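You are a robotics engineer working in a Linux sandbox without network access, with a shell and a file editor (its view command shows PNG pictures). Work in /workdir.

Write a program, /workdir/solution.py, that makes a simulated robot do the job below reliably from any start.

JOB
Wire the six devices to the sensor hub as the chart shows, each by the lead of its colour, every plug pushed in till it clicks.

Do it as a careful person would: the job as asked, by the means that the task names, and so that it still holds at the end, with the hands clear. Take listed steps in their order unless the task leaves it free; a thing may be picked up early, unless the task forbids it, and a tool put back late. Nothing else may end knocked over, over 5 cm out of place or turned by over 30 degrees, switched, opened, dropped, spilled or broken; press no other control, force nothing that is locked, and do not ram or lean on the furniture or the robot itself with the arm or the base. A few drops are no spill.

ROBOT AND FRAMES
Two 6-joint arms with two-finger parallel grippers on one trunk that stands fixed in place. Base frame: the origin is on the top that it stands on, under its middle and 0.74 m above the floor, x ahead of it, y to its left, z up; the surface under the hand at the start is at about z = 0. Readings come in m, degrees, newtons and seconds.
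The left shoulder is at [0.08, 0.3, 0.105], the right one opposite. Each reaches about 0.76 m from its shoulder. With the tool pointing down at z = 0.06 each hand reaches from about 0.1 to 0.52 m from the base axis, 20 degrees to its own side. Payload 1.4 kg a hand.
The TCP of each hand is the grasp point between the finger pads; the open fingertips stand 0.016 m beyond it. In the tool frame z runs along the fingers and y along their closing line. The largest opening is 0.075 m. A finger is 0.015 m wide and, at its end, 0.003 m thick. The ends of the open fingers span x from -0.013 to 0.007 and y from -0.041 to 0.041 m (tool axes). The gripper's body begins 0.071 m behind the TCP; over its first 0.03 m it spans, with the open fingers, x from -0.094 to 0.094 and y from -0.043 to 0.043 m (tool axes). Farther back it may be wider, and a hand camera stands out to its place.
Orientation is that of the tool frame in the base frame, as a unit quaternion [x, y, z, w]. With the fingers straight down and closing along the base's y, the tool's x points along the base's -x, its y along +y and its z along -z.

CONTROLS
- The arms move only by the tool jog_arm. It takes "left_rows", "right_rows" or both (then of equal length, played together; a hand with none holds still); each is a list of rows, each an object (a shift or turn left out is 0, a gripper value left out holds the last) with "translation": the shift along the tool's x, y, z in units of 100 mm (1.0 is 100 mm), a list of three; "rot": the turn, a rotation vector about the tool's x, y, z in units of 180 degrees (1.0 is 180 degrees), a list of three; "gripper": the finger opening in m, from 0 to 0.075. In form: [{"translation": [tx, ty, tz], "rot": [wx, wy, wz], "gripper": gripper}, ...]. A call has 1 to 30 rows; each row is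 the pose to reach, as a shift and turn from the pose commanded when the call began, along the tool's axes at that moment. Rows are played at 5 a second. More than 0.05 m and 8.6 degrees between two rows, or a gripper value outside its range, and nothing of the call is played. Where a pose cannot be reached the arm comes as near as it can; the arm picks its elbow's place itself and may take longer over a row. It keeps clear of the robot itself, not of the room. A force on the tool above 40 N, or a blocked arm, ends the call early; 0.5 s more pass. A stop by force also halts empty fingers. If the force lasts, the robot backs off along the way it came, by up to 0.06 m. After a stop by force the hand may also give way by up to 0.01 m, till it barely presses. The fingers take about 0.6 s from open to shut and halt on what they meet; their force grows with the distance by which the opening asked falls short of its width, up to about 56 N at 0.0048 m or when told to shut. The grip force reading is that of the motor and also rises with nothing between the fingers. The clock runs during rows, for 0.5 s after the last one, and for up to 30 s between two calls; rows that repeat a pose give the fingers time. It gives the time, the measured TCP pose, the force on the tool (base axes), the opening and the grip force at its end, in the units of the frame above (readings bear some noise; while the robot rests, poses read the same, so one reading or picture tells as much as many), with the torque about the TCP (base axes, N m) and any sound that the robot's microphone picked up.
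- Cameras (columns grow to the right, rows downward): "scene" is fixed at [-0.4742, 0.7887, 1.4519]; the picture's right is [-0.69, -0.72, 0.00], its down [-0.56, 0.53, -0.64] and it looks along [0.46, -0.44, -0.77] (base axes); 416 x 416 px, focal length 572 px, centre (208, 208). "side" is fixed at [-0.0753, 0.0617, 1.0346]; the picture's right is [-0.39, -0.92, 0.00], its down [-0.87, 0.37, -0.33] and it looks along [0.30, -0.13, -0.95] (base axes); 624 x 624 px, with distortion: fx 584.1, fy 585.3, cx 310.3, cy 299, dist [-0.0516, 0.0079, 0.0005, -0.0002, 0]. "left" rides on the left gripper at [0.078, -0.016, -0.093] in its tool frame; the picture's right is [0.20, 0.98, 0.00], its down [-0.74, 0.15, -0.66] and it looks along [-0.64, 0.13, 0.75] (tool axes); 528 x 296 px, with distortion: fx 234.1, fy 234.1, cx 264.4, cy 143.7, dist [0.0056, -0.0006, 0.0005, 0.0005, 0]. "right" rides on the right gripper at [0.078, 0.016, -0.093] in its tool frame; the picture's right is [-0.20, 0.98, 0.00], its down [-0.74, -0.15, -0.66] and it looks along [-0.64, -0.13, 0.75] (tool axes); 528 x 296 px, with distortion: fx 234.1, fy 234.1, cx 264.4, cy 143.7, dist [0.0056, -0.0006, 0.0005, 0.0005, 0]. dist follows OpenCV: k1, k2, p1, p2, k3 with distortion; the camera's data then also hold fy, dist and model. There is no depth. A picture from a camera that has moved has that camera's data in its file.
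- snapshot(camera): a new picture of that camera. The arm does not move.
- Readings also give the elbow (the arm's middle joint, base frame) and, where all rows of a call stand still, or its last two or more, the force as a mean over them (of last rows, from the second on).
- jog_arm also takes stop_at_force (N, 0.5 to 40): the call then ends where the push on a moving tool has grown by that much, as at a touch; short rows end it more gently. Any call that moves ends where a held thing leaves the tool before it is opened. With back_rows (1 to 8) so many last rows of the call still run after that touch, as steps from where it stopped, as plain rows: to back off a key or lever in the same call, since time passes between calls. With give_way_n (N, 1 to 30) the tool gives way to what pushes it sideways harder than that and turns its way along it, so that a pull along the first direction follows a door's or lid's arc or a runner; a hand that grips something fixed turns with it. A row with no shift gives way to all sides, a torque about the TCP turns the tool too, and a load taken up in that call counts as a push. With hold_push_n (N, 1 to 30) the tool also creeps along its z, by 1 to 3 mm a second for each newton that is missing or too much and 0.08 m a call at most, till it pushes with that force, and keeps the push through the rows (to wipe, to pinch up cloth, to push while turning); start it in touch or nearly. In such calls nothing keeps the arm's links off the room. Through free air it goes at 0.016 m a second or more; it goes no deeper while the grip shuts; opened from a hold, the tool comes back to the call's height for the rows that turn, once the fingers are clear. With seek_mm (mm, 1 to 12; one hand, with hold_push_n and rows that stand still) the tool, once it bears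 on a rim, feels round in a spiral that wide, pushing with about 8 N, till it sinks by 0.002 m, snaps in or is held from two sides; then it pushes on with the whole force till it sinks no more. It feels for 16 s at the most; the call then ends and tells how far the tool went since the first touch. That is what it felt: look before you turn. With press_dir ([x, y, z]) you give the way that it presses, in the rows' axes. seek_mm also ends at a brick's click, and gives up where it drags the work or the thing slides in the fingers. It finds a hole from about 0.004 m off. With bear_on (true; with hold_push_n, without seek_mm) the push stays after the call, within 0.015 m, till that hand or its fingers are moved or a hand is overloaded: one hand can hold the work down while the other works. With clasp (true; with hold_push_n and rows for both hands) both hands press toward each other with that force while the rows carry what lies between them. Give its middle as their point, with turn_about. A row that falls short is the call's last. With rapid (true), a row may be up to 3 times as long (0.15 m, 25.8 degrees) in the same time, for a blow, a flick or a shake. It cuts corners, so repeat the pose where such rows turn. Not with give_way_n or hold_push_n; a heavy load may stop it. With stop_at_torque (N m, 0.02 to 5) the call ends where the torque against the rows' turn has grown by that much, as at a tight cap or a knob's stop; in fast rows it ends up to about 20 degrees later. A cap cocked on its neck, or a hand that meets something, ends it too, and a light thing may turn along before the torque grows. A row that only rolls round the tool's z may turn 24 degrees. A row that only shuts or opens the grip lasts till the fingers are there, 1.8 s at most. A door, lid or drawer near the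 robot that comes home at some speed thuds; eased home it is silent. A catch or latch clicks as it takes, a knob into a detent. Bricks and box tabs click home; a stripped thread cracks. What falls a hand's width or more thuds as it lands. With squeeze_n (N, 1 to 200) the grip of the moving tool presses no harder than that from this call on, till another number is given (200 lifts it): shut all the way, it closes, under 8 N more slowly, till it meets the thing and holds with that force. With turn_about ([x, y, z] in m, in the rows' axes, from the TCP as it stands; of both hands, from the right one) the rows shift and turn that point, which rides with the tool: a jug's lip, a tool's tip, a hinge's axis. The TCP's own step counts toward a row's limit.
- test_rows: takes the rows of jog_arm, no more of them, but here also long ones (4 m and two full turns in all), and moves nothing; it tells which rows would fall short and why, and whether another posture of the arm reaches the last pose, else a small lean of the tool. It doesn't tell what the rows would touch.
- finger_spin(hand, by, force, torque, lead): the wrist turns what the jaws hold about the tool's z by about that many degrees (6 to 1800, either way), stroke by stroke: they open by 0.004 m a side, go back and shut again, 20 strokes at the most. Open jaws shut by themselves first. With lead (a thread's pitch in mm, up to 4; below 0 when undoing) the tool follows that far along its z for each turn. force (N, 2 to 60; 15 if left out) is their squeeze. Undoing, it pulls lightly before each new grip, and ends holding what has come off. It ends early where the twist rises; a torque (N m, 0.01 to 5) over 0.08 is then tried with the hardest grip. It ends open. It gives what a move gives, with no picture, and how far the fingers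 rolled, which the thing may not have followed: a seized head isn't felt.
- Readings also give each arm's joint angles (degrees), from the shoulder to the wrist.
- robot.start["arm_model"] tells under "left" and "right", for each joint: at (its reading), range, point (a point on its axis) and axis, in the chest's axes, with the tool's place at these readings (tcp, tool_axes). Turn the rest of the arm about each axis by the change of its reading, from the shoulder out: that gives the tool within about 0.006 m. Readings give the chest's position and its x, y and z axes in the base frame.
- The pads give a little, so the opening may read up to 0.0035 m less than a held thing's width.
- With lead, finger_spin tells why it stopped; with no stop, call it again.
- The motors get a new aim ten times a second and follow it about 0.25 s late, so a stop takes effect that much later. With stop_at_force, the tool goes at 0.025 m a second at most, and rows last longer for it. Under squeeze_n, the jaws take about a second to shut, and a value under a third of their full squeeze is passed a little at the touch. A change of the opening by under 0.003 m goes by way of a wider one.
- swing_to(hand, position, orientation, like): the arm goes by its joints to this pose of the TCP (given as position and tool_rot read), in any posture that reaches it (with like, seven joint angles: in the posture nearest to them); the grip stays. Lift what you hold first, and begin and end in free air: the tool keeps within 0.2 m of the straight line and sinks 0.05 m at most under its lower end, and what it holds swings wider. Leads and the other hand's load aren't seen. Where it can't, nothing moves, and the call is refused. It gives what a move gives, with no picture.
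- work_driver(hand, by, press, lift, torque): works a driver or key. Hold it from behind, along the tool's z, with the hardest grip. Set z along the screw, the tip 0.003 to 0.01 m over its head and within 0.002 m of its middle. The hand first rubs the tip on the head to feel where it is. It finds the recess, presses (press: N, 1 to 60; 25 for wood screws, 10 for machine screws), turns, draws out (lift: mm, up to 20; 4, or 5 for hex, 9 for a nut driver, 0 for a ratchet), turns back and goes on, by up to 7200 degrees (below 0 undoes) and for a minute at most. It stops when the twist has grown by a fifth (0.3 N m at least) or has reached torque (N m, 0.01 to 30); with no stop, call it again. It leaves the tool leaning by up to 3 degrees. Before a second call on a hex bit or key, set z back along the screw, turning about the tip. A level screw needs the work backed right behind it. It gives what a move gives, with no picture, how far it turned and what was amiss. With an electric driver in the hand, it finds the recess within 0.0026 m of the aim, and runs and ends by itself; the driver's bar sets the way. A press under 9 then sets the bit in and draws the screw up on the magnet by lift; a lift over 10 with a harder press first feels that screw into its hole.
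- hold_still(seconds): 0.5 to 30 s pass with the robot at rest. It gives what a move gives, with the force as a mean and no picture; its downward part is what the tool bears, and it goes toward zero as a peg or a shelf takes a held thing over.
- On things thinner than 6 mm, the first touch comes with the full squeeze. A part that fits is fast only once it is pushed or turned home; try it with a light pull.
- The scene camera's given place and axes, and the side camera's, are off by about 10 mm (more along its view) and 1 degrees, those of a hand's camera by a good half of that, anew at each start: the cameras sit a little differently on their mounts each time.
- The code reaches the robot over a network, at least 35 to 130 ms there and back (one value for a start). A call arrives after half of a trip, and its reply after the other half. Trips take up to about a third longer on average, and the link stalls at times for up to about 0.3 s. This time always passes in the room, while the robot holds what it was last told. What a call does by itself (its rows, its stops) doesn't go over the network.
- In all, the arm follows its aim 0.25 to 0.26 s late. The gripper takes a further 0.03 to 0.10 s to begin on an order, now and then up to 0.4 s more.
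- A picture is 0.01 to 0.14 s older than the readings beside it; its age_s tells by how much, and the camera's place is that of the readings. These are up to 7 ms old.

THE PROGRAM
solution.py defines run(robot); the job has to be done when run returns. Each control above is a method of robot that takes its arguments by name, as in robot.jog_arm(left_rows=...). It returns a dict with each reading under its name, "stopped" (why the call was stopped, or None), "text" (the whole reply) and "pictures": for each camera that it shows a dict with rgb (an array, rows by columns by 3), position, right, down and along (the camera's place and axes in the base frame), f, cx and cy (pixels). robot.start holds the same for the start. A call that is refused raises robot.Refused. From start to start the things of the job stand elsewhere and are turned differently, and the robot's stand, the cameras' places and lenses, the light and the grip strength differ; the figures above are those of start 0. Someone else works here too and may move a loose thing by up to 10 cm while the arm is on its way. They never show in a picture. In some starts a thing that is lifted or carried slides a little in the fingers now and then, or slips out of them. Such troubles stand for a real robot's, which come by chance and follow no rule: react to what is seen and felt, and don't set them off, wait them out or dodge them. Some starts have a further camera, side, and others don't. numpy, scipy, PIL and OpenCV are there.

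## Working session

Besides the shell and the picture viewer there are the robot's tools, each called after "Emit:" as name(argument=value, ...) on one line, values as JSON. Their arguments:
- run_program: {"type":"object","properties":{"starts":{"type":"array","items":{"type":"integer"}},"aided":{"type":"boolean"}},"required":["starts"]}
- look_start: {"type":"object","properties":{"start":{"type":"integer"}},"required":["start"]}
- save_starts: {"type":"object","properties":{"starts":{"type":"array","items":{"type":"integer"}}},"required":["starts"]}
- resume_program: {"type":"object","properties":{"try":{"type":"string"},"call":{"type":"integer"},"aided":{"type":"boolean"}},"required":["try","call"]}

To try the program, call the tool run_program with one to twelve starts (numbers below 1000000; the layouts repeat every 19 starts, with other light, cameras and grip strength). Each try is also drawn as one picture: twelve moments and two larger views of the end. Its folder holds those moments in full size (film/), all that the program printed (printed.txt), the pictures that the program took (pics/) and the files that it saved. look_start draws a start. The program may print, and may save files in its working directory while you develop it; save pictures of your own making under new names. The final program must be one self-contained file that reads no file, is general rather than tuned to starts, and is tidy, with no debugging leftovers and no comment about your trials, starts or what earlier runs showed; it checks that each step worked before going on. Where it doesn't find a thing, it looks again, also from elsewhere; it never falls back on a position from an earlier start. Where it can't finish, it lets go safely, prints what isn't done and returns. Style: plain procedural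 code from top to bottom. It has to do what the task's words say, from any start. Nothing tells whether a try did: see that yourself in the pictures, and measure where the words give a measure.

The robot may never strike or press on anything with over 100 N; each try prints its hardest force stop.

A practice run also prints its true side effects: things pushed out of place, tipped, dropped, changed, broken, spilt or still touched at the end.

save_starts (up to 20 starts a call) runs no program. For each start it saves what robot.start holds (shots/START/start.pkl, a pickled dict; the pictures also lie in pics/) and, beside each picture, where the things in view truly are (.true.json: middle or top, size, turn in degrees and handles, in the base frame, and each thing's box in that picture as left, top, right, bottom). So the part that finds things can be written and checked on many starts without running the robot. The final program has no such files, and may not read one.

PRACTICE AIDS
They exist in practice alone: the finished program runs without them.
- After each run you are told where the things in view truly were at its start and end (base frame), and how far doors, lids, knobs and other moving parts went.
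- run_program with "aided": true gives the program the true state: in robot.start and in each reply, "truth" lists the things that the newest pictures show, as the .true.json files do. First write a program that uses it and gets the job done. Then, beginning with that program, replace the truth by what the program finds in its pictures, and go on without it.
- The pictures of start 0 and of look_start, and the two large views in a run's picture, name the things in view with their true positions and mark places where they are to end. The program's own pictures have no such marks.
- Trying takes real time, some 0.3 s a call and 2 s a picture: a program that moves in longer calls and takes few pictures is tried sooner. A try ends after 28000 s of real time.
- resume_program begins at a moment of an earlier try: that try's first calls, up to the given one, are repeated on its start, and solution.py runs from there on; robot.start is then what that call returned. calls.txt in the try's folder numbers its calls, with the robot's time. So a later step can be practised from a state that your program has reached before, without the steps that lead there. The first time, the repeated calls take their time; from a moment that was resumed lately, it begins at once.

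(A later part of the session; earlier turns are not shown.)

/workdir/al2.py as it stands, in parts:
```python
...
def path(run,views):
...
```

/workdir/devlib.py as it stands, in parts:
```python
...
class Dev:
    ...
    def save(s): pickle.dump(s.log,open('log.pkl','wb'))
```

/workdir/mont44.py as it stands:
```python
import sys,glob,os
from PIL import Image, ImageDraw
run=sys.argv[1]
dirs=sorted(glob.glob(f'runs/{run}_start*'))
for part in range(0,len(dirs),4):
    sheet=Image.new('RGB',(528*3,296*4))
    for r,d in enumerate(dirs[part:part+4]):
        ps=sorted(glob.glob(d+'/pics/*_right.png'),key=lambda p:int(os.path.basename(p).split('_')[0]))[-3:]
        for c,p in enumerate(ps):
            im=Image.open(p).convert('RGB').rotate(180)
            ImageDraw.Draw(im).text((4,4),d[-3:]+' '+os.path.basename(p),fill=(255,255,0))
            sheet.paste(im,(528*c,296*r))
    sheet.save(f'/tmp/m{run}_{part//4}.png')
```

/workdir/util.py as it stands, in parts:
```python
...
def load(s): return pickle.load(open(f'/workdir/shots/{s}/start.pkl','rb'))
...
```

```bash
cd /workdir; for d in runs/045_*; do echo $d $(wc -c < $d/printed.txt) $(ls $d/pics | grep -c png); done; cat runs/045_start217/printed.txt; python3 mont44.py 045; grep -n "PATIENCE\|RETHINK" solution.py
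```

```text
runs/045_start212 0 129
runs/045_start213 0 85
runs/045_start214 0 110
runs/045_start215 0 79
runs/045_start216 0 81
runs/045_start217 0 533
runs/045_start218 0 82
runs/045_start219 0 90
runs/045_start220 0 86
runs/045_start221 0 98
runs/045_start222 0 98
runs/045_start223 0 92
107:RETHINK, PATIENCE = 7, 160
1478:        return RETHINK / 2
1487:    return 0 if deliver(job, arm, colour, socket, picked[0], direct) or not direct else RETHINK / 3
1650:    colour, plug, socket = min(order, key=lambda step: setbacks[step[0]] // (RETHINK + 4))
1663:    for _ in range(PATIENCE):
1671:        setback = max(connect(job, colour, plug, socket, aside), RETHINK / 2 * (job['tugs'][colour] > tugs))
1673:        if setbacks[colour] // RETHINK > before // RETHINK and not job['pops']:
```

View /workdir/runs/045_start217/film.png

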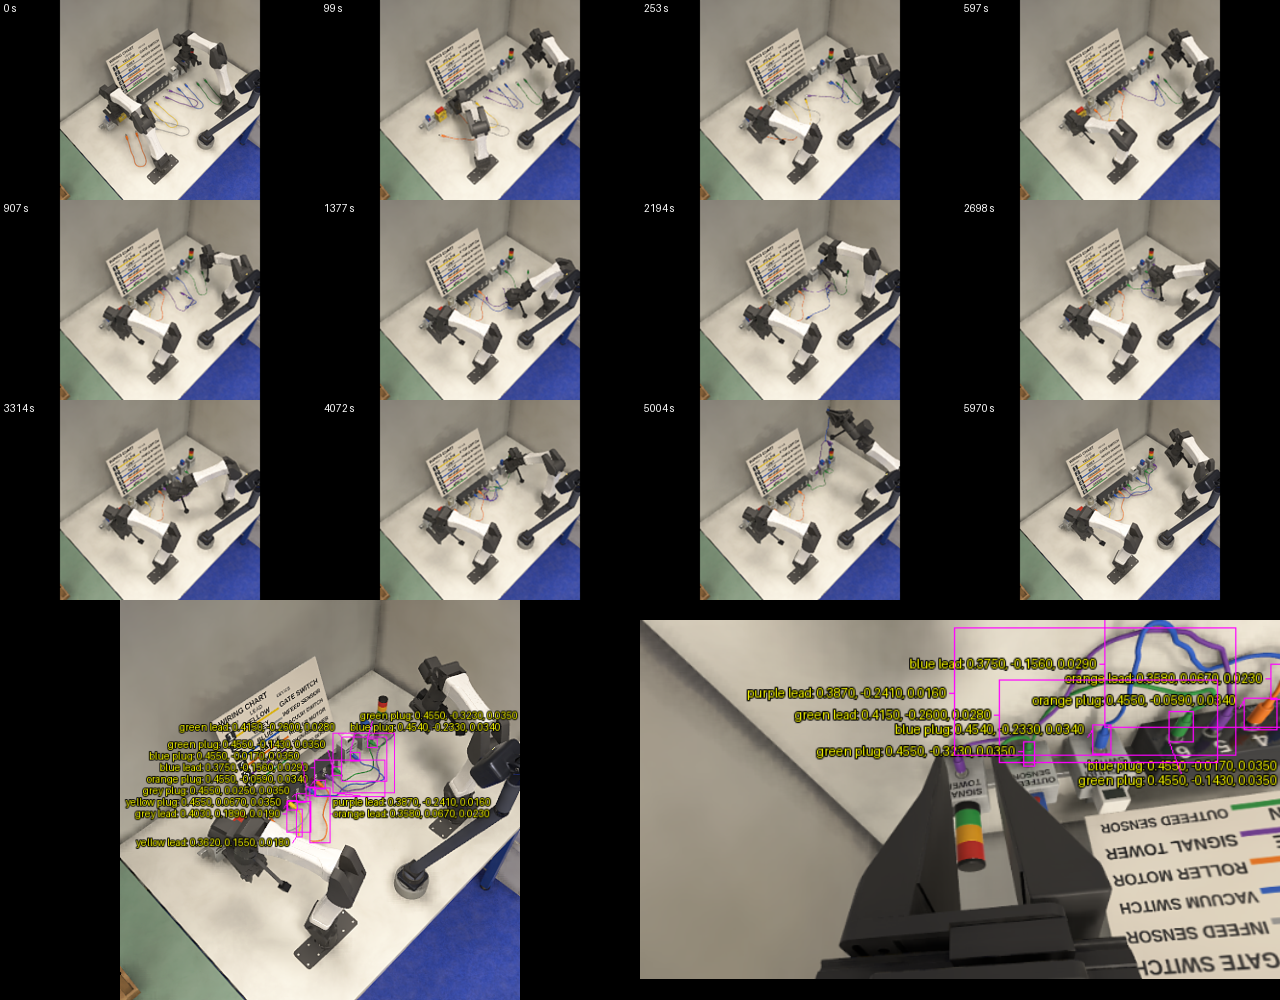

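View /tmp/m045_0.png

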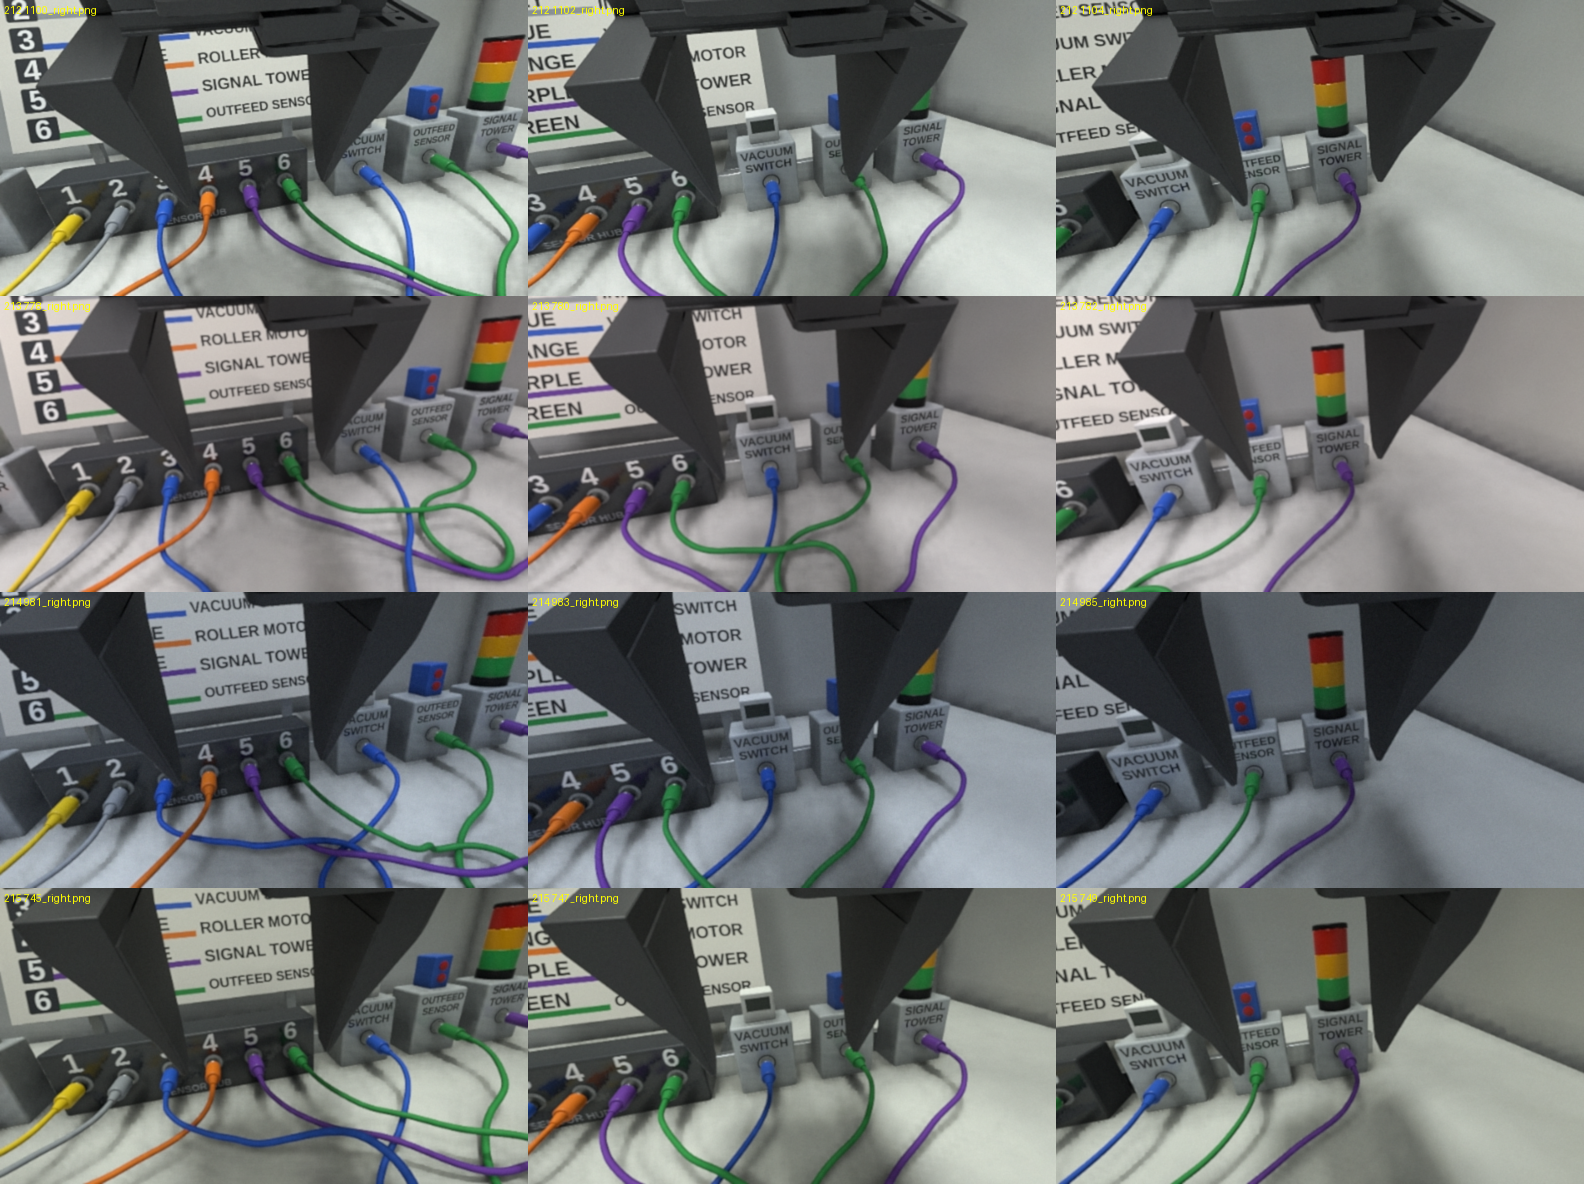

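View /tmp/m045_1.png

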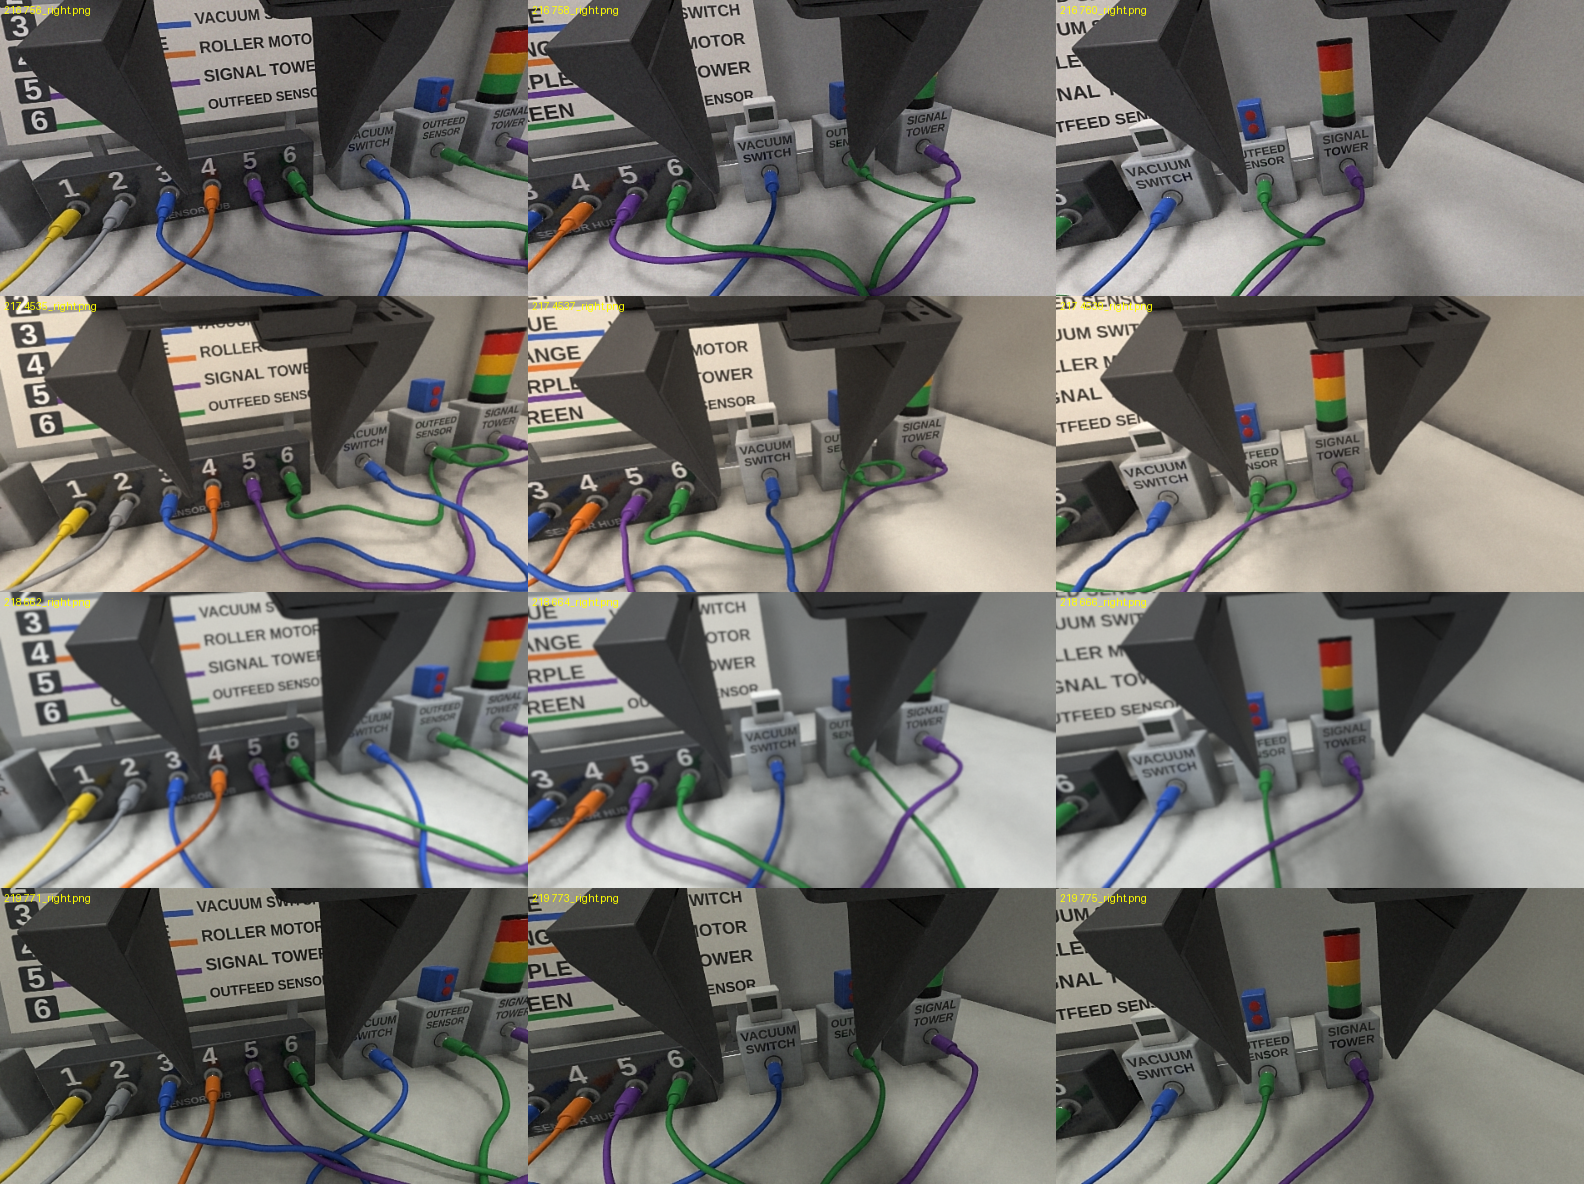

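View /tmp/m045_2.png

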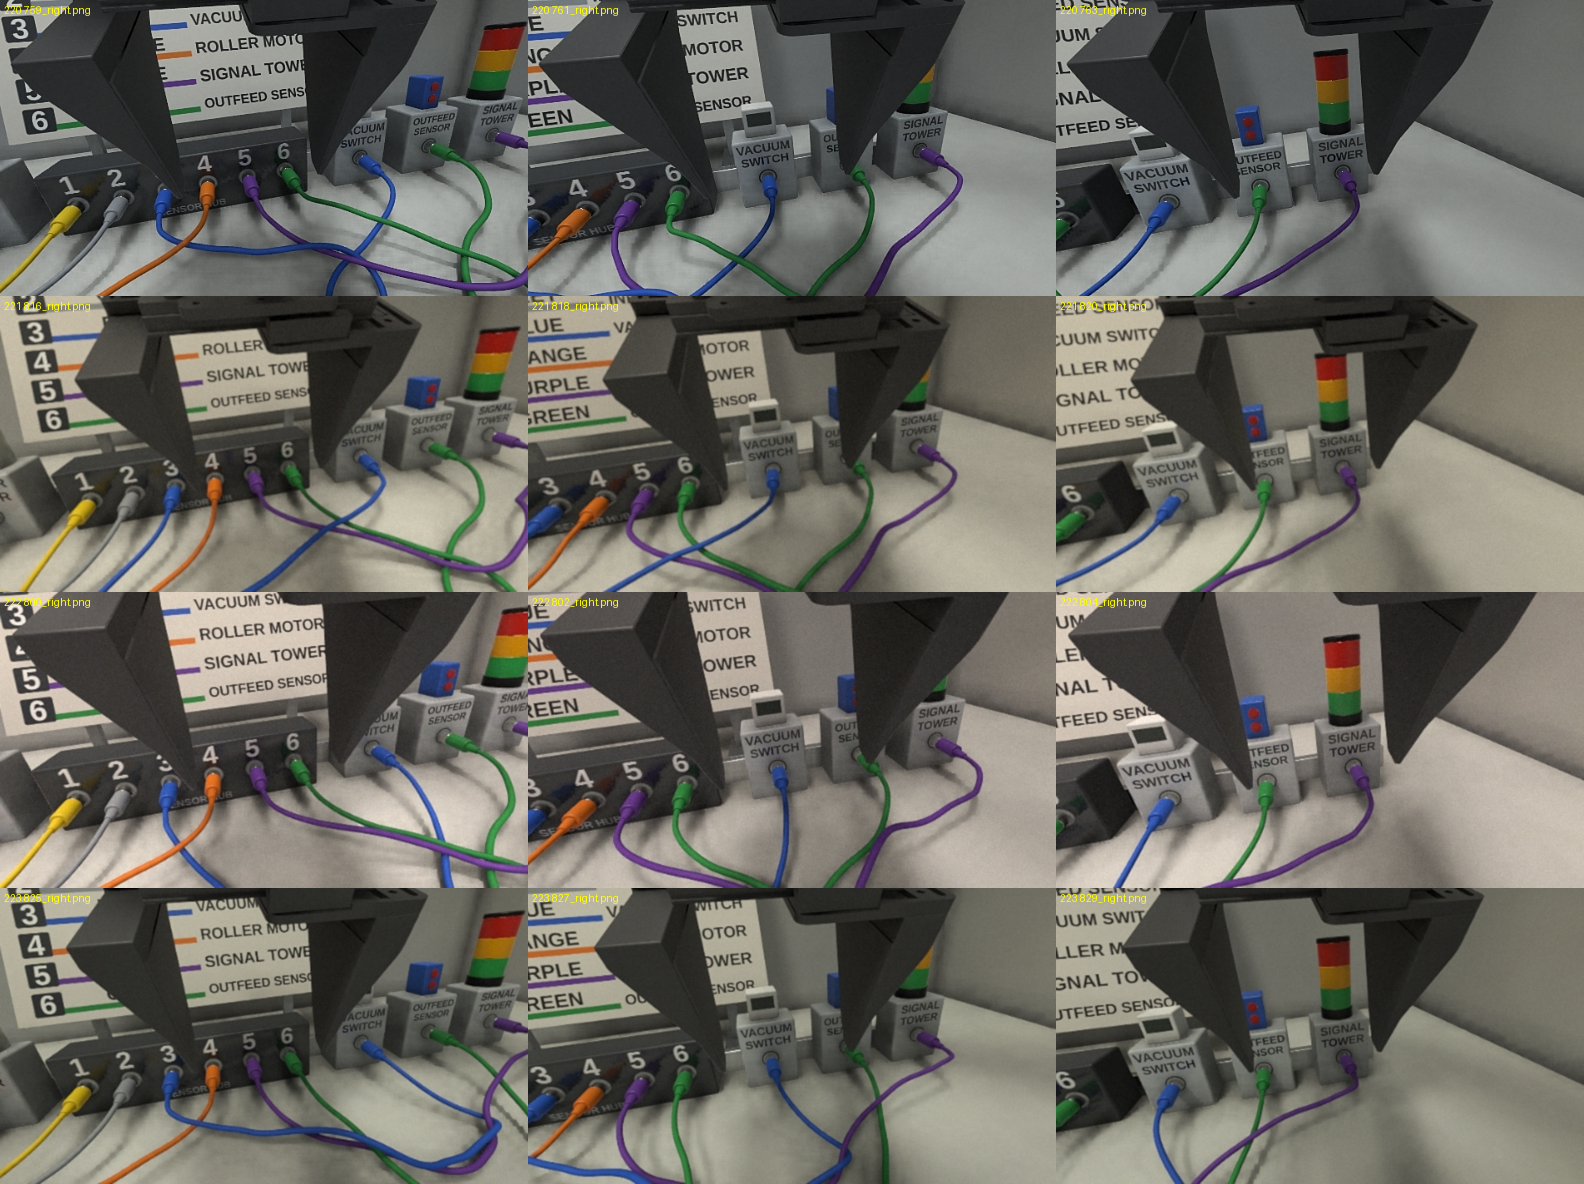

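```bash
cd /workdir; cat > mont217.py <<'E'
import sys,glob,os
from PIL import Image, ImageDraw
d='runs/045_start217'
t={}
for l in open(d+'/calls.txt'):
    w=l.split()
    if w and w[0].isdigit(): t[int(w[0])]=w[1]
ps=sorted(glob.glob(d+'/pics/*_right.png'),key=lambda p:int(os.path.basename(p).split('_')[0]))
print(len(ps))
a,b,name=int(sys.argv[1]),int(sys.argv[2]),sys.argv[3]
sel=[ps[a+ (b-a)*i//24] for i in range(25)]
sheet=Image.new('RGB',(396*5,222*5))
for i,p in enumerate(sel):
    im=Image.open(p).convert('RGB').rotate(180).resize((396,222))
    n=int(os.path.basename(p).split('_')[0])
    ImageDraw.Draw(im).text((4,4),f'{n} {t.get(n)} s',fill=(255,255,0))
    sheet.paste(im,(396*(i%5),222*(i//5)))
sheet.save(name)
E
python3 mont217.py 10 230 /tmp/a217.png; python3 mont217.py 235 470 /tmp/b217.png; head -3 runs/045_start217/calls.txt; awk '{print $4}' runs/045_start217/calls.txt | sort | uniq -c
```

```text
438
438
1 1.5 s jog_arm
2 2.9 s jog_arm
3 5.6 s jog_arm
   4058 jog_arm
    529 snapshotTraceback (most recent call last):
  File "/workdir/mont217.py", line 11, in <module>
    sel=[ps[a+ (b-a)*i//24] for i in range(25)]
         ~~^^^^^^^^^^^^^^^^
IndexError: list index out of range
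```

View /tmp/a217.png

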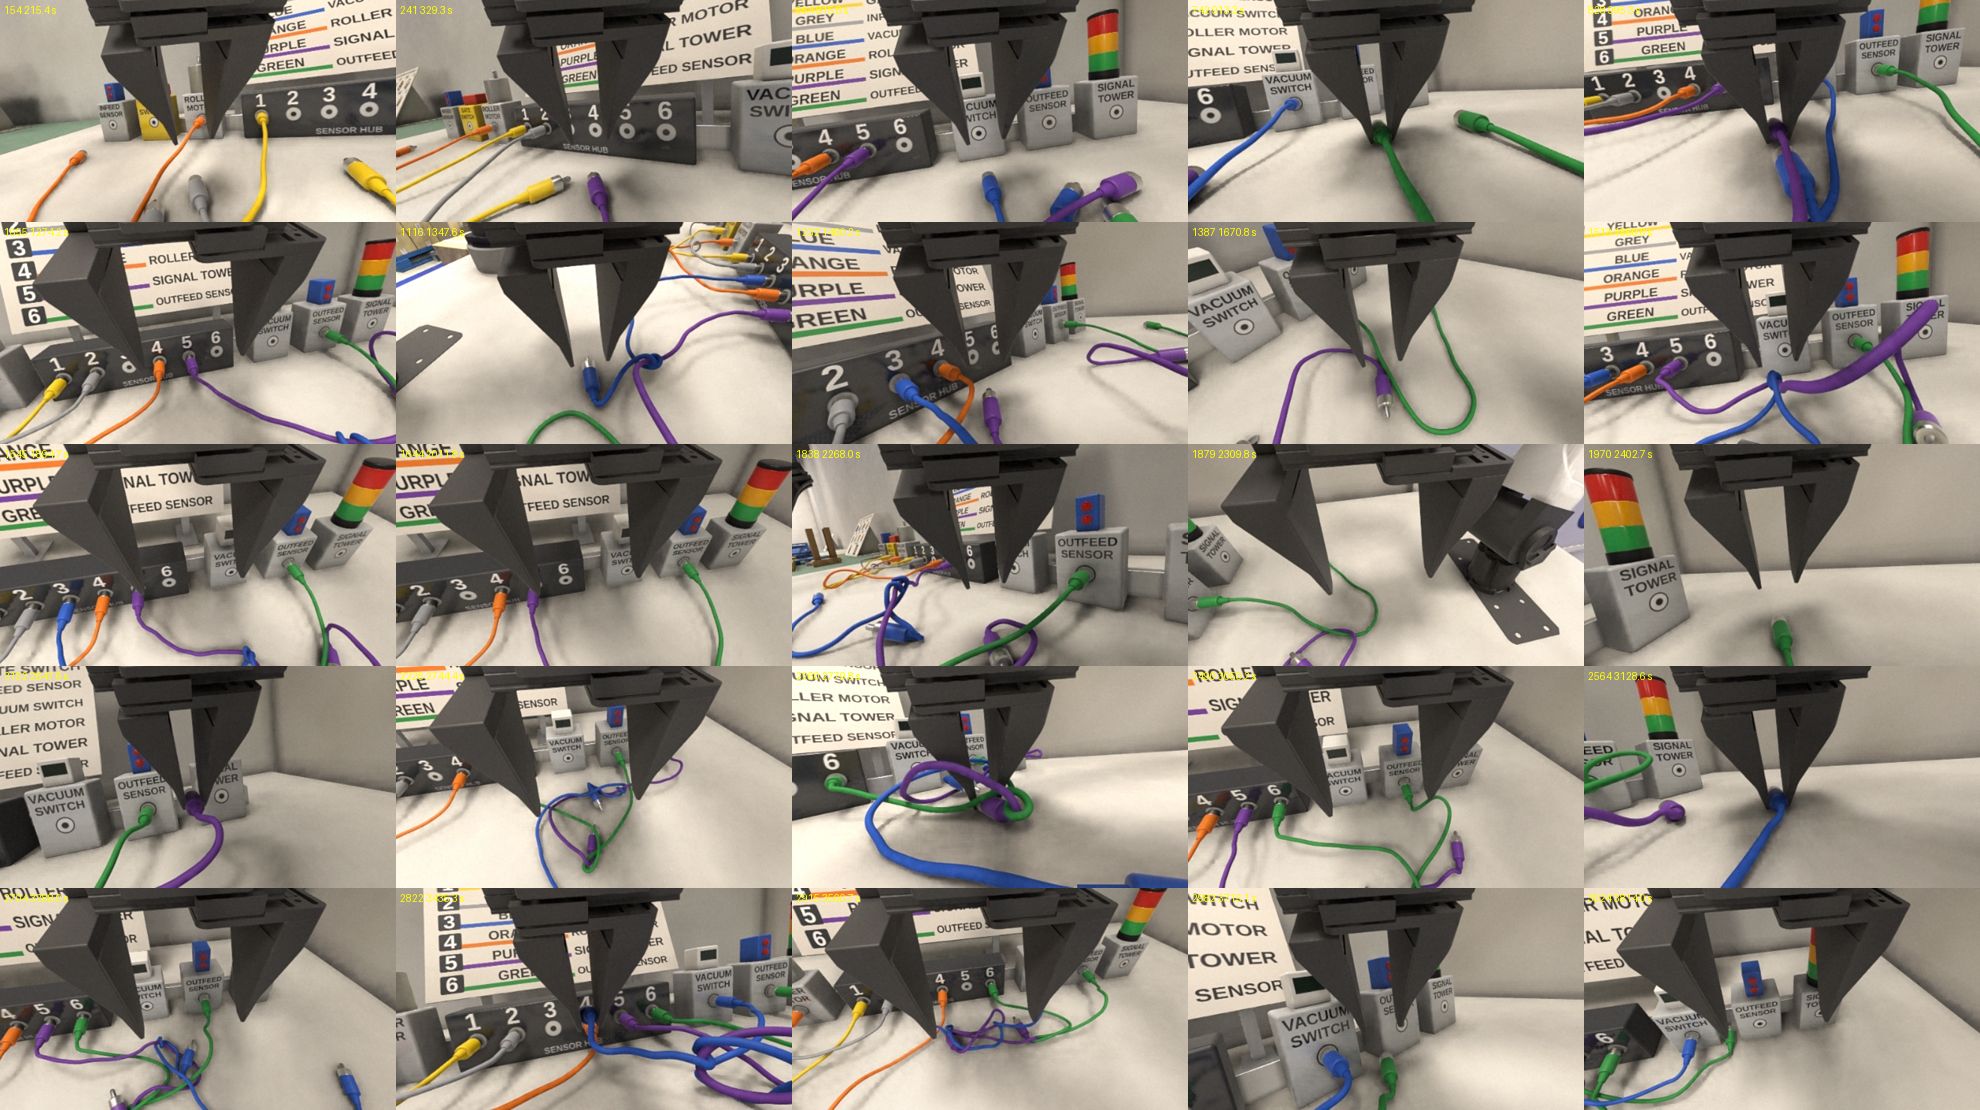

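View /tmp/b217.png

```text
The path /tmp/b217.png does not exist. Please provide a valid path.
```

```bash
cd /workdir; python3 mont217.py 235 437 /tmp/b217.png; cat > ins.py <<'E'
import glob,os,json,numpy as np
for d in sorted(glob.glob('runs/04[45]_start*')):
    ps=sorted(glob.glob(d+'/pics/*.json'),key=lambda p:int(os.path.basename(p).split('_')[0]))
    rows=[]
    for p in ps:
        j=json.load(open(p)); n,c=os.path.basename(p)[:-5].split('_')
        if c in('left','right'): rows.append((int(n),c,np.array(j['position']),np.array(j['along'])))
    found=[]
    for a,b,c in zip(rows,rows[1:],rows[2:]):
        if a[1]==b[1]==c[1]=='right':
            d1,d2=b[2]-a[2],c[2]-b[2]
            if abs(d1[1]+0.14)<0.02 and abs(d2[1]+0.13)<0.02 and abs(d1[0])<0.02 and abs(d2[0])<0.02 and abs(d1[2])<0.02: found.append(a[0])
    last=open(d+'/calls.txt').read().strip().splitlines()[-1]
    print(d[-3:],last,len(found),found)
E
python3 ins.py; sed -n 268,345p solution.py
```

```text
438
200 811 1001.4 s jog_arm 1 [721]
201 1007 1172.2 s jog_arm 1 [928]
202 964 1143.4 s jog_arm 1 [882]
203 1151 1405.2 s jog_arm 1 [1078]
204 945 1122.6 s jog_arm 1 [865]
205 772 901.9 s jog_arm 1 [686]
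206 827 958.1 s jog_arm 1 [738]
207 733 912.4 s jog_arm 1 [640]
208 873 1079.3 s jog_arm 1 [784]
209 1106 1369.5 s jog_arm 1 [1027]
210 1181 1525.0 s jog_arm 1 [1099]
211 780 944.5 s jog_arm 1 [683]
212 1180 1451.4 s jog_arm 1 [1100]
213 865 1029.2 s jog_arm 1 [778]
214 1067 1353.2 s jog_arm 1 [981]
215 840 980.6 s jog_arm 1 [745]
216 842 984.8 s jog_arm 1 [756]
217 4587 5970.2 s jog_arm 7 [1055, 1224, 2855, 2974, 3220, 3845, 4535]
218 751 907.3 s jog_arm 1 [662]
219 856 1042.0 s jog_arm 1 [771]
220 839 1057.4 s jog_arm 1 [759]
221 896 1123.3 s jog_arm 1 [816]
222 881 1153.6 s jog_arm 1 [800]
223 911 1080.8 s jog_arm 1 [825]
def start_afresh(arm):
    """Follow the robot, which has dropped its command and holds the arm where it is."""
    arm['aim'] = arm['command'] = arm['now']


def listen(job, reply):
    """Note the sounds: a snap as a plug clicks home, a pop as one comes out."""
    sounds = str(reply.get('heard', ''))
    job['heard'] += ' ' + sounds
    job['pops'] += sounds.count('pop')


def play(job, arm, commands):
    """Send joint commands to the arm as jog rows. False if the robot ended the call early."""
    for first in range(0, len(commands), 30):
        start, rows = chain(arm, arm['command'])[0], []
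        for command in commands[first:first + 30]:
            twist = twist_between(start, chain(arm, command)[0]).reshape(2, 3) @ start[:3, :3]
            rows.append({'translation': list(twist[0] * 10), 'rot': list(twist[1] / np.pi),
                         'gripper': arm['opening']})
        try:
            reply = job['robot'].jog_arm(**{arm['name'] + '_rows': rows})
        except job['robot'].Refused:
            arm['aim'] = arm['command'] - arm['sag']
            return False
        take_readings(arm, reply)
        listen(job, reply)
        arm['command'], arm['cramped'] = command, 'out of reach' in reply['text']
        if reply['stopped'] or arm['cramped']:
            start_afresh(arm)
            return False
    return True


def get_clear(job, arm):
    """Back away from the robot's body or a joint's end, toward the middle of the arm's reach."""
    now = hand_pose(arm)
    twist = twist_between(now, pose([0.35, arm['side'] * 0.28, max(now[2, 3], 0.05)], attitude(tilt=25)))
    twist /= max(1, np.linalg.norm(twist[:3]) / 0.035, np.linalg.norm(twist[3:]) / (10 * DEG))
    path = trace(arm, [nudged(now, twist)], 0.015)
    if path is not None and play(job, arm, [angles + arm['sag'] for angles in path]):
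        arm['aim'] = path[-1]


def follow(job, arm, goals, pace=0.03, rest=0):
    """Send the tool through goals, leading each joint by its play. False if the robot didn't go all the way."""
    path = trace(arm, goals, pace)
    if path is None:
        return False
    commands, before = [], arm['now']
    for angles in path:
        arm['way'] = np.where(np.abs(angles - before) > 0.03 * DEG, np.sign(angles - before), arm['way'])
        commands.append(angles + arm['sag'] + arm['way'] * JOINT_PLAY)
        before = angles
    if not play(job, arm, commands + commands[-1:] * rest):
        if arm['cramped']:
            get_clear(job, arm)
        return False
    arm['aim'] = path[-1]
    return True


def move(job, arm, goals, pace=0.03, rest=3, touching=False):
    """Take the tool through goals and, in free air, learn how the joints sag. False if it didn't get there."""
    if not follow(job, arm, goals, pace, rest):
        return False
    off = np.linalg.norm(twist_between(goals[-1], hand_pose(arm))[:3])
    unloaded = np.linalg.norm(arm['force']) < 6
    if off > 0.03 and unloaded:
        start_afresh(arm)
    elif rest >= 2 and not touching:
        # What is more than sag comes from the robot having changed its command unannounced.
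        short, limit = arm['sag'] + arm['aim'] - arm['now'], 0.5 * DEG + 3 * JOINT_PLAY
        arm['sag'] = np.clip(short, -limit, limit)
        arm['command'] = arm['command'] - unloaded * (short - arm['sag'])
    return off < (0.03 if touching else 0.015)
```

View /tmp/b217.png

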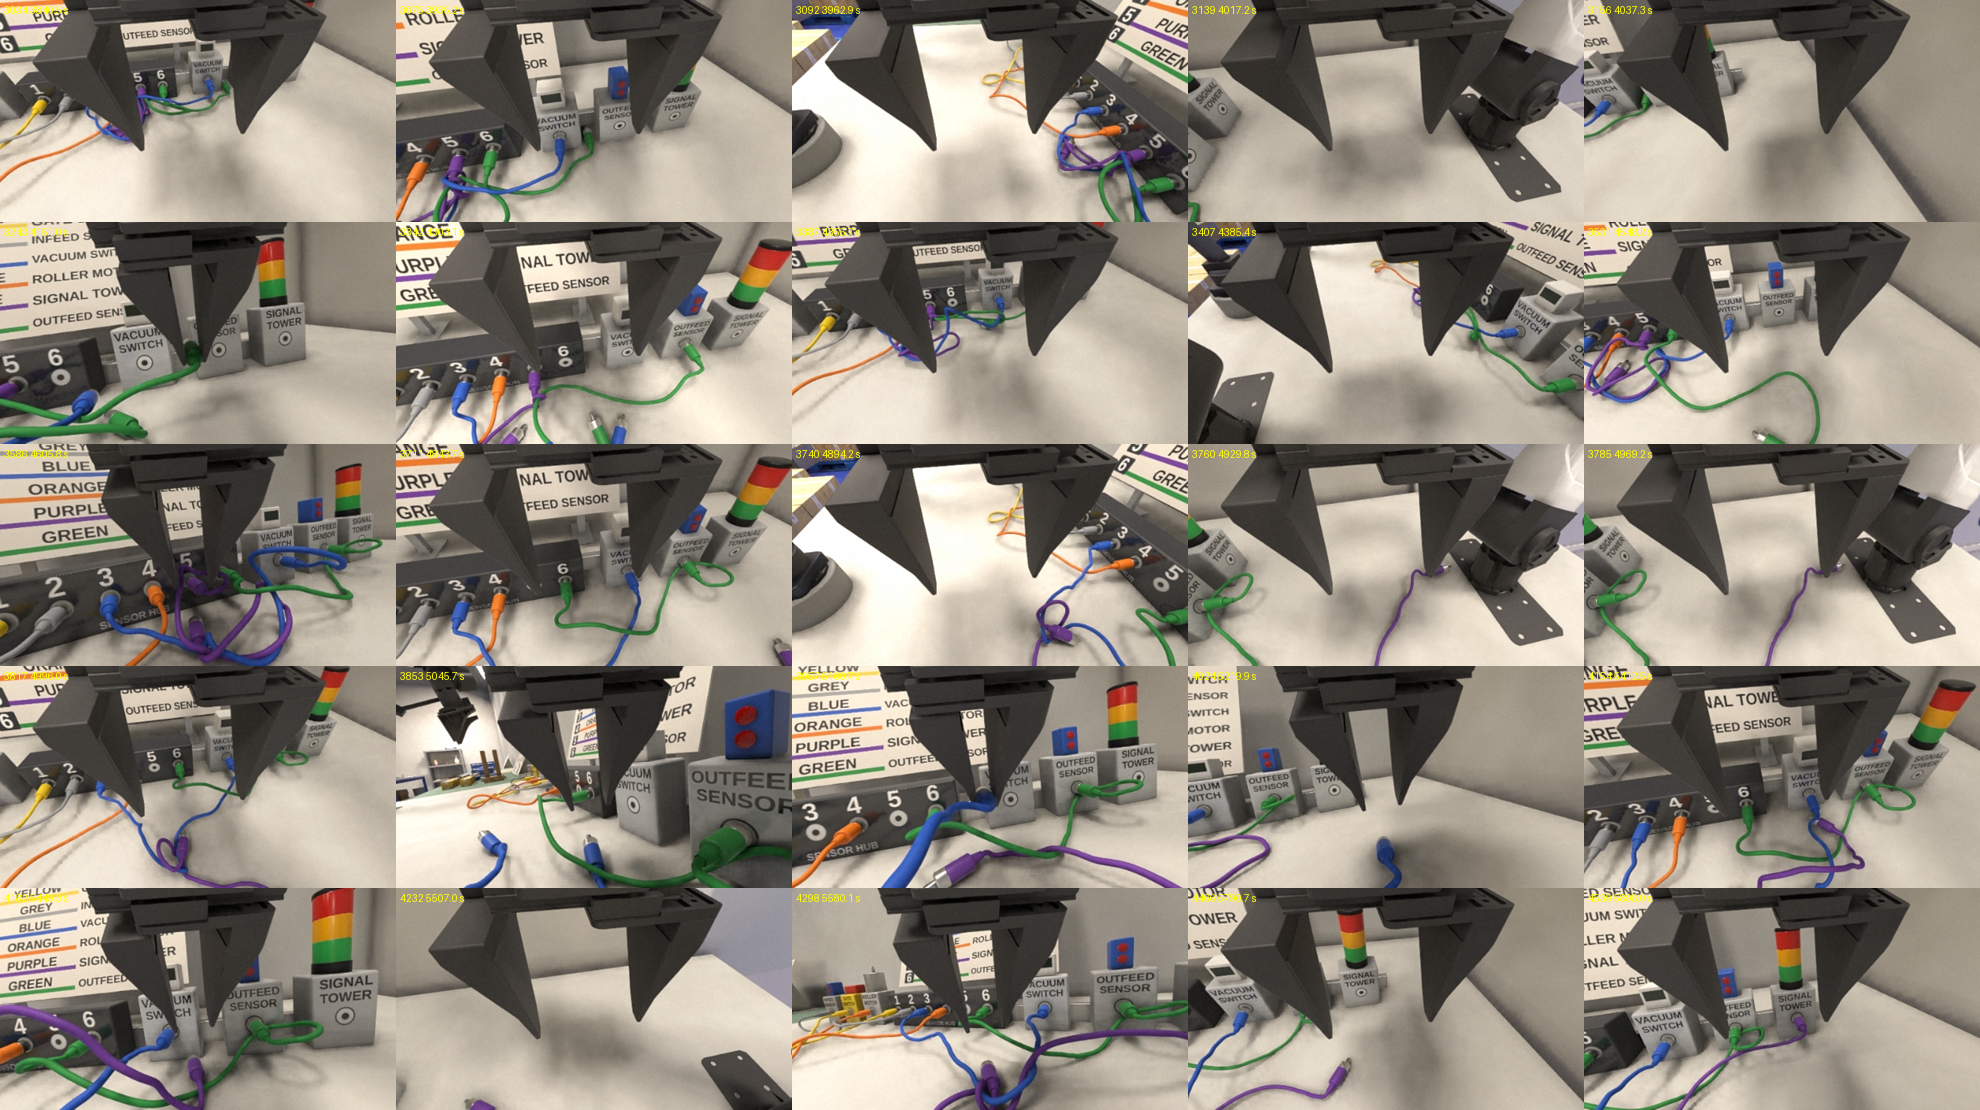

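```bash
cd /workdir; tail -62 runs/045_start217/calls.txt | tr '\n' ';'; echo; ls runs/045_start217/pics | sort -n | tail -14; sed -n 1488,1542p solution.py; sed -n 1408,1415p solution.py; sed -n 360,424p solution.py
```

```text
4526 5876.0 s jog_arm;4527 5877.2 s jog_arm;4528 5878.7 s jog_arm;4529 5882.0 s jog_arm;4530 5886.5 s jog_arm;4531 5888.5 s jog_arm;4532 5889.7 s jog_arm;4533 5891.0 s jog_arm;4534 5892.2 s jog_arm;4535 5893.4 s jog_arm;4536 5895.3 s jog_arm;4537 5896.1 s jog_arm;4538 5897.1 s jog_arm;4539 5898.0 s jog_arm;4540 5900.0 s jog_arm;4541 5901.2 s jog_arm;4542 5902.7 s jog_arm;4543 5904.4 s jog_arm;4544 5906.4 s jog_arm;4545 5907.6 s jog_arm;4546 5908.8 s jog_arm;4547 5910.9 s jog_arm;4548 5911.7 s jog_arm;4549 5912.8 s jog_arm;4550 5913.6 s jog_arm;4551 5915.6 s jog_arm;4552 5917.2 s jog_arm;4553 5918.7 s jog_arm;4554 5921.0 s jog_arm;4555 5923.0 s jog_arm;4556 5924.2 s jog_arm;4557 5925.5 s jog_arm;4558 5927.5 s jog_arm;4559 5928.3 s jog_arm;4560 5929.4 s jog_arm;4561 5930.2 s jog_arm;4562 5932.4 s jog_arm;4563 5933.6 s jog_arm;4564 5935.1 s jog_arm;4565 5937.4 s jog_arm;4566 5939.4 s jog_arm;4567 5940.8 s jog_arm;4568 5942.0 s jog_arm;4569 5944.0 s jog_arm;4570 5944.9 s jog_arm;4571 5946.0 s jog_arm;4572 5946.8 s jog_arm;4573 5949.2 s jog_arm;4574 5950.5 s jog_arm;4575 5951.9 s jog_arm;4576 5954.2 s jog_arm;4577 5956.2 s jog_arm;4578 5957.5 s jog_arm;4579 5959.5 s jog_arm;4580 5960.4 s jog_arm;4581 5961.4 s jog_arm;4582 5962.3 s jog_arm;4583 5964.5 s jog_arm;4584 5965.9 s jog_arm;4585 5967.4 s jog_arm;4586 5969.4 s jog_arm;4587 5970.2 s jog_arm;
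4515_right.json
4515_right.png
4528_left.json
4528_left.png
4530_left.json
4530_left.png
4532_left.json
4532_left.png
4535_right.json
4535_right.png
4537_right.json
4537_right.png
4539_right.json
4539_right.png


# ---------------------------------------------------------------- plugs that are seated

def seize(job, arm, socket, tilt=GRIP_TILT):
    """Grip the plug in a socket. False, with the hand drawn back, if it got no hold."""
    goal = plugging_pose(job, socket, usual_hold(tilt), best_roll(job, arm, socket, usual_hold(tilt))[0], PIN_DEPTH)
    take_turn(job, arm)
    arm['opening'], job['heard'] = SLIM, ''
    if not travel(job, arm, goal @ pose([0, 0, -0.04])):
        return False
    if settle(job, arm, goal, pace=0.008) and set_fingers(job, arm, 0) and holding(arm):
        return True
    let_go(job, arm)
    return False


def work_plug(job, arm, socket, forces, sound):
    """Push the seized plug in, or pull it out, harder and harder till it makes the sound. True if it did."""
    start, axis = hand_pose(arm), socket_frame(job, socket)[:3, 0]
    pin = PAD + (GRIP_BACK + PIN_END) * axis @ start[:3, :3]
    for force in forces:
        reached = pose(axis * ((hand_pose(arm) - start)[:3, 3] @ axis)) @ start
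        if not (lean_on(job, arm, reached, pin, axis * force) and keeps_pushing(job, arm)) or sound in job['heard']:
            break
    lean_on(job, arm, hand_pose(arm), pin, np.zeros(3))
    return sound in job['heard']


def handiest(job, sockets):
    """The arm that gets at these sockets best, the first above all."""
    def cost(arm):
        costs = [min(best_roll(job, arm, socket, usual_hold())[1], 2) for socket in sockets]
        return costs[0] > 1.1, sum(costs)

    return min(job['arms'].values(), key=cost)


def change_ends(job, colour):
    """Free a lead whose loose end is stuck: unplug its seated end, lift it clear and put that in the other socket."""
    socket, other = sorted(job['wiring'][colour], key=lambda socket: socket not in job['filled'])
    arm = handiest(job, (socket, other))
    if not seize(job, arm, socket):
        return
    if not work_plug(job, arm, socket, (-15, -19, -23, -27), 'pop'):
        let_go(job, arm)
        return
    del job['filled'][socket]
    job['pops'] -= 1
    move(job, arm, [pose([-0.025, 0, 0]) @ hand_pose(arm)], pace=0.01, rest=0)
    free = lift_clear(job, arm, colour, usual_hold(), other)
    deliver(job, arm, colour, other, usual_hold(), free and best_roll(job, arm, other, usual_hold())[1] < 1.1)


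# ---------------------------------------------------------------- the order of work
    return max(face - 2 * MM, -6 * MM), jammed or not going


def let_go(job, arm):
    set_fingers(job, arm, SLIM)
    move(job, arm, [hand_pose(arm) @ pose([0, 0, -0.04])], pace=0.012, rest=0)




def lean_on(job, arm, goal, point, force):
    """Bend the soft joints about goal so that the tool's point pushes with force, and keeps its attitude."""
    angles = solve(arm, goal, arm['aim'])
    arm['aim'] = arm['aim'] if angles is None else angles
    tool, jacobian = true_chain(arm, arm['aim'])
    torques = jacobian.T @ np.r_[force, np.cross(tool[:3, :3] @ point, force)]
    change = arm['aim'] + arm['sag'] + torques / JOINT_STIFFNESS - arm['command']
    count = 1 + int(np.linalg.norm(change) / (2.5 * DEG))
    return play(job, arm, [arm['command'] + change * min(row / count, 1) for row in range(1, count + 2)])


def keeps_pushing(job, arm):
    """Whether a hard push still holds. The robot may drop one unannounced between two calls."""
    before = np.linalg.norm(arm['force'])
    if play(job, arm, [arm['command']]) and (before < 15 or np.linalg.norm(arm['force']) > before / 2):
        return True
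    start_afresh(arm)
    return False


def finger_corners(gap, side):
    """The corners of a finger's cross-sections in tool axes."""
    return np.array([[[x, side * (gap / 2 + y), z] for x in (back, front) for y in (0, thickness)]
                     for z, back, front, thickness in FINGER])


def route(job, arm, goal):
    """Poses that lead to goal by way of the free air above the leads and before the rail."""
    def aloft(frame):
        x, y, z = frame[:3, 3]
        return pose([min(x, job['rail'][0] - 0.06), y, max(z, LOW)], frame[:3, :3])

    start = true_chain(arm, arm['aim'])[0]
    twist = twist_between(start, goal)
    if np.linalg.norm(twist[:3]) < 0.05 and np.linalg.norm(twist[3:]) < 12 * DEG:
        return [goal]
    goals = [aloft(start), aloft(goal), goal]
    if trace(arm, goals, 0.03) is None:
        goals.insert(1, pose([0.32, arm['side'] * 0.22, 0.15], attitude(tilt=25)))
    return goals


def travel(job, arm, goal, pace=0.03, rest=3):
    return move(job, arm, route(job, arm, goal), pace, rest)


def carry(job, arm, colour, goals, limit=TUG):
    """Take the plug in the hand through goals step by step, feeling whether its cable holds the soft wrist back.

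    If it lags by more than limit, the hand goes back the way it came. Each tug makes it bear more the next time.
    """
    steps = [true_chain(arm, angles)[0] for angles in [arm['aim'], *(trace(arm, goals, 0.02) or [])]]
    usual = np.clip((steps[0] - hand_pose(arm))[:3, 3], -0.012, 0.012)
    for k, step in enumerate(steps[1:], 1):
        follow(job, arm, [step])
        lag = (step - hand_pose(arm))[:3, 3]
        if min(np.linalg.norm(lag), np.linalg.norm(lag - usual)) > limit + TUG / 3 * min(job['tugs'][colour], 6):
            job['tugs'][colour] += 1
            move(job, arm, steps[k - 1::-1], rest=0, touching=True)
            return False
    return len(steps) > 1
```

```bash
cd /workdir; for d in runs/04[45]_start*; do python3 - $d <<'E'
import sys
rows=[l.split() for l in open(sys.argv[1]+'/calls.txt') if l.strip()]
last=max(i for i,r in enumerate(rows) if r[3]=='snapshot')
print(sys.argv[1][-3:],'last snapshot',rows[last][:2],'calls after',len(rows)-1-last,'secs',round(float(rows[-1][1])-float(rows[last][1])))
E
done; cmp solution.py runs/045_start217/solution.py && cmp solution.py runs/044_start200/solution.py && echo identical; grep -n "open(\|dbg\|truth\|pickle" solution.py; sed -n 1,30p solution.py
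```

```text
200 last snapshot ['671', '796.6'] calls after 140 secs 205
201 last snapshot ['874', '981.6'] calls after 133 secs 191
202 last snapshot ['830', '953.2'] calls after 134 secs 190
203 last snapshot ['1021', '1214.8'] calls after 130 secs 190
204 last snapshot ['812', '929.0'] calls after 133 secs 194
205 last snapshot ['638', '710.2'] calls after 134 secs 192
206 last snapshot ['689', '762.6'] calls after 138 secs 196
207 last snapshot ['592', '707.9'] calls after 141 secs 204
208 last snapshot ['733', '874.3'] calls after 140 secs 205
209 last snapshot ['971', '1164.5'] calls after 135 secs 205
210 last snapshot ['1041', '1317.1'] calls after 140 secs 208
211 last snapshot ['635', '732.5'] calls after 145 secs 212
212 last snapshot ['1043', '1255.0'] calls after 137 secs 196
213 last snapshot ['729', '834.3'] calls after 136 secs 195
214 last snapshot ['925', '1139.1'] calls after 142 secs 214
215 last snapshot ['696', '773.0'] calls after 144 secs 208
216 last snapshot ['706', '786.8'] calls after 136 secs 198
217 last snapshot ['4448', '5762.8'] calls after 139 secs 207
218 last snapshot ['614', '708.7'] calls after 137 secs 199
219 last snapshot ['721', '843.6'] calls after 135 secs 198
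220 last snapshot ['709', '859.9'] calls after 130 secs 198
221 last snapshot ['764', '928.3'] calls after 132 secs 195
222 last snapshot ['748', '948.6'] calls after 133 secs 205
223 last snapshot ['773', '878.2'] calls after 138 secs 203
identical
"""Wire six devices to a sensor hub as the chart behind it shows.

The hand cameras find the sockets, read the chart and find the plugs. Each plug
is gripped from behind as it lies, carried to its socket, lined up by sight and
pushed in till it clicks. Lengths are in metres and poses are 4x4 matrices in
the base frame. A plug's frame has x along its pin; a socket's has x into it.
"""
import itertools

import cv2
import numpy as np
from scipy import ndimage
from scipy.optimize import least_squares, linear_sum_assignment
from scipy.spatial.transform import Rotation

MM = 0.001
DEG = np.pi / 180

# The sockets from left to right: three devices, the hub's six ports, three devices.
SOCKET_PLACES = np.array([374, 284, 194, 105, 63, 21, -21, -63, -105, -194, -284, -374]) * MM
HUB_PORTS = range(3, 9)
DEVICES = (0, 1, 2, 9, 10, 11)
SOCKET_HEIGHT = 35 * MM
# How high the hub, the devices and the last device stand, up to so far from the rail's middle.
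RAIL_SPANS, RAIL_TOPS = np.array([140, 320, 450]) * MM, np.array([72, 122, 165, -50]) * MM

# From the rail's middle, how far ahead the chart stands and how far to the right the partition.
ROOM_AHEAD, ROOM_RIGHT = 0.085, 0.575
# How far the hand keeps from the camera mast, which stands at the origin.
MAST_RADIUS = 0.08
```

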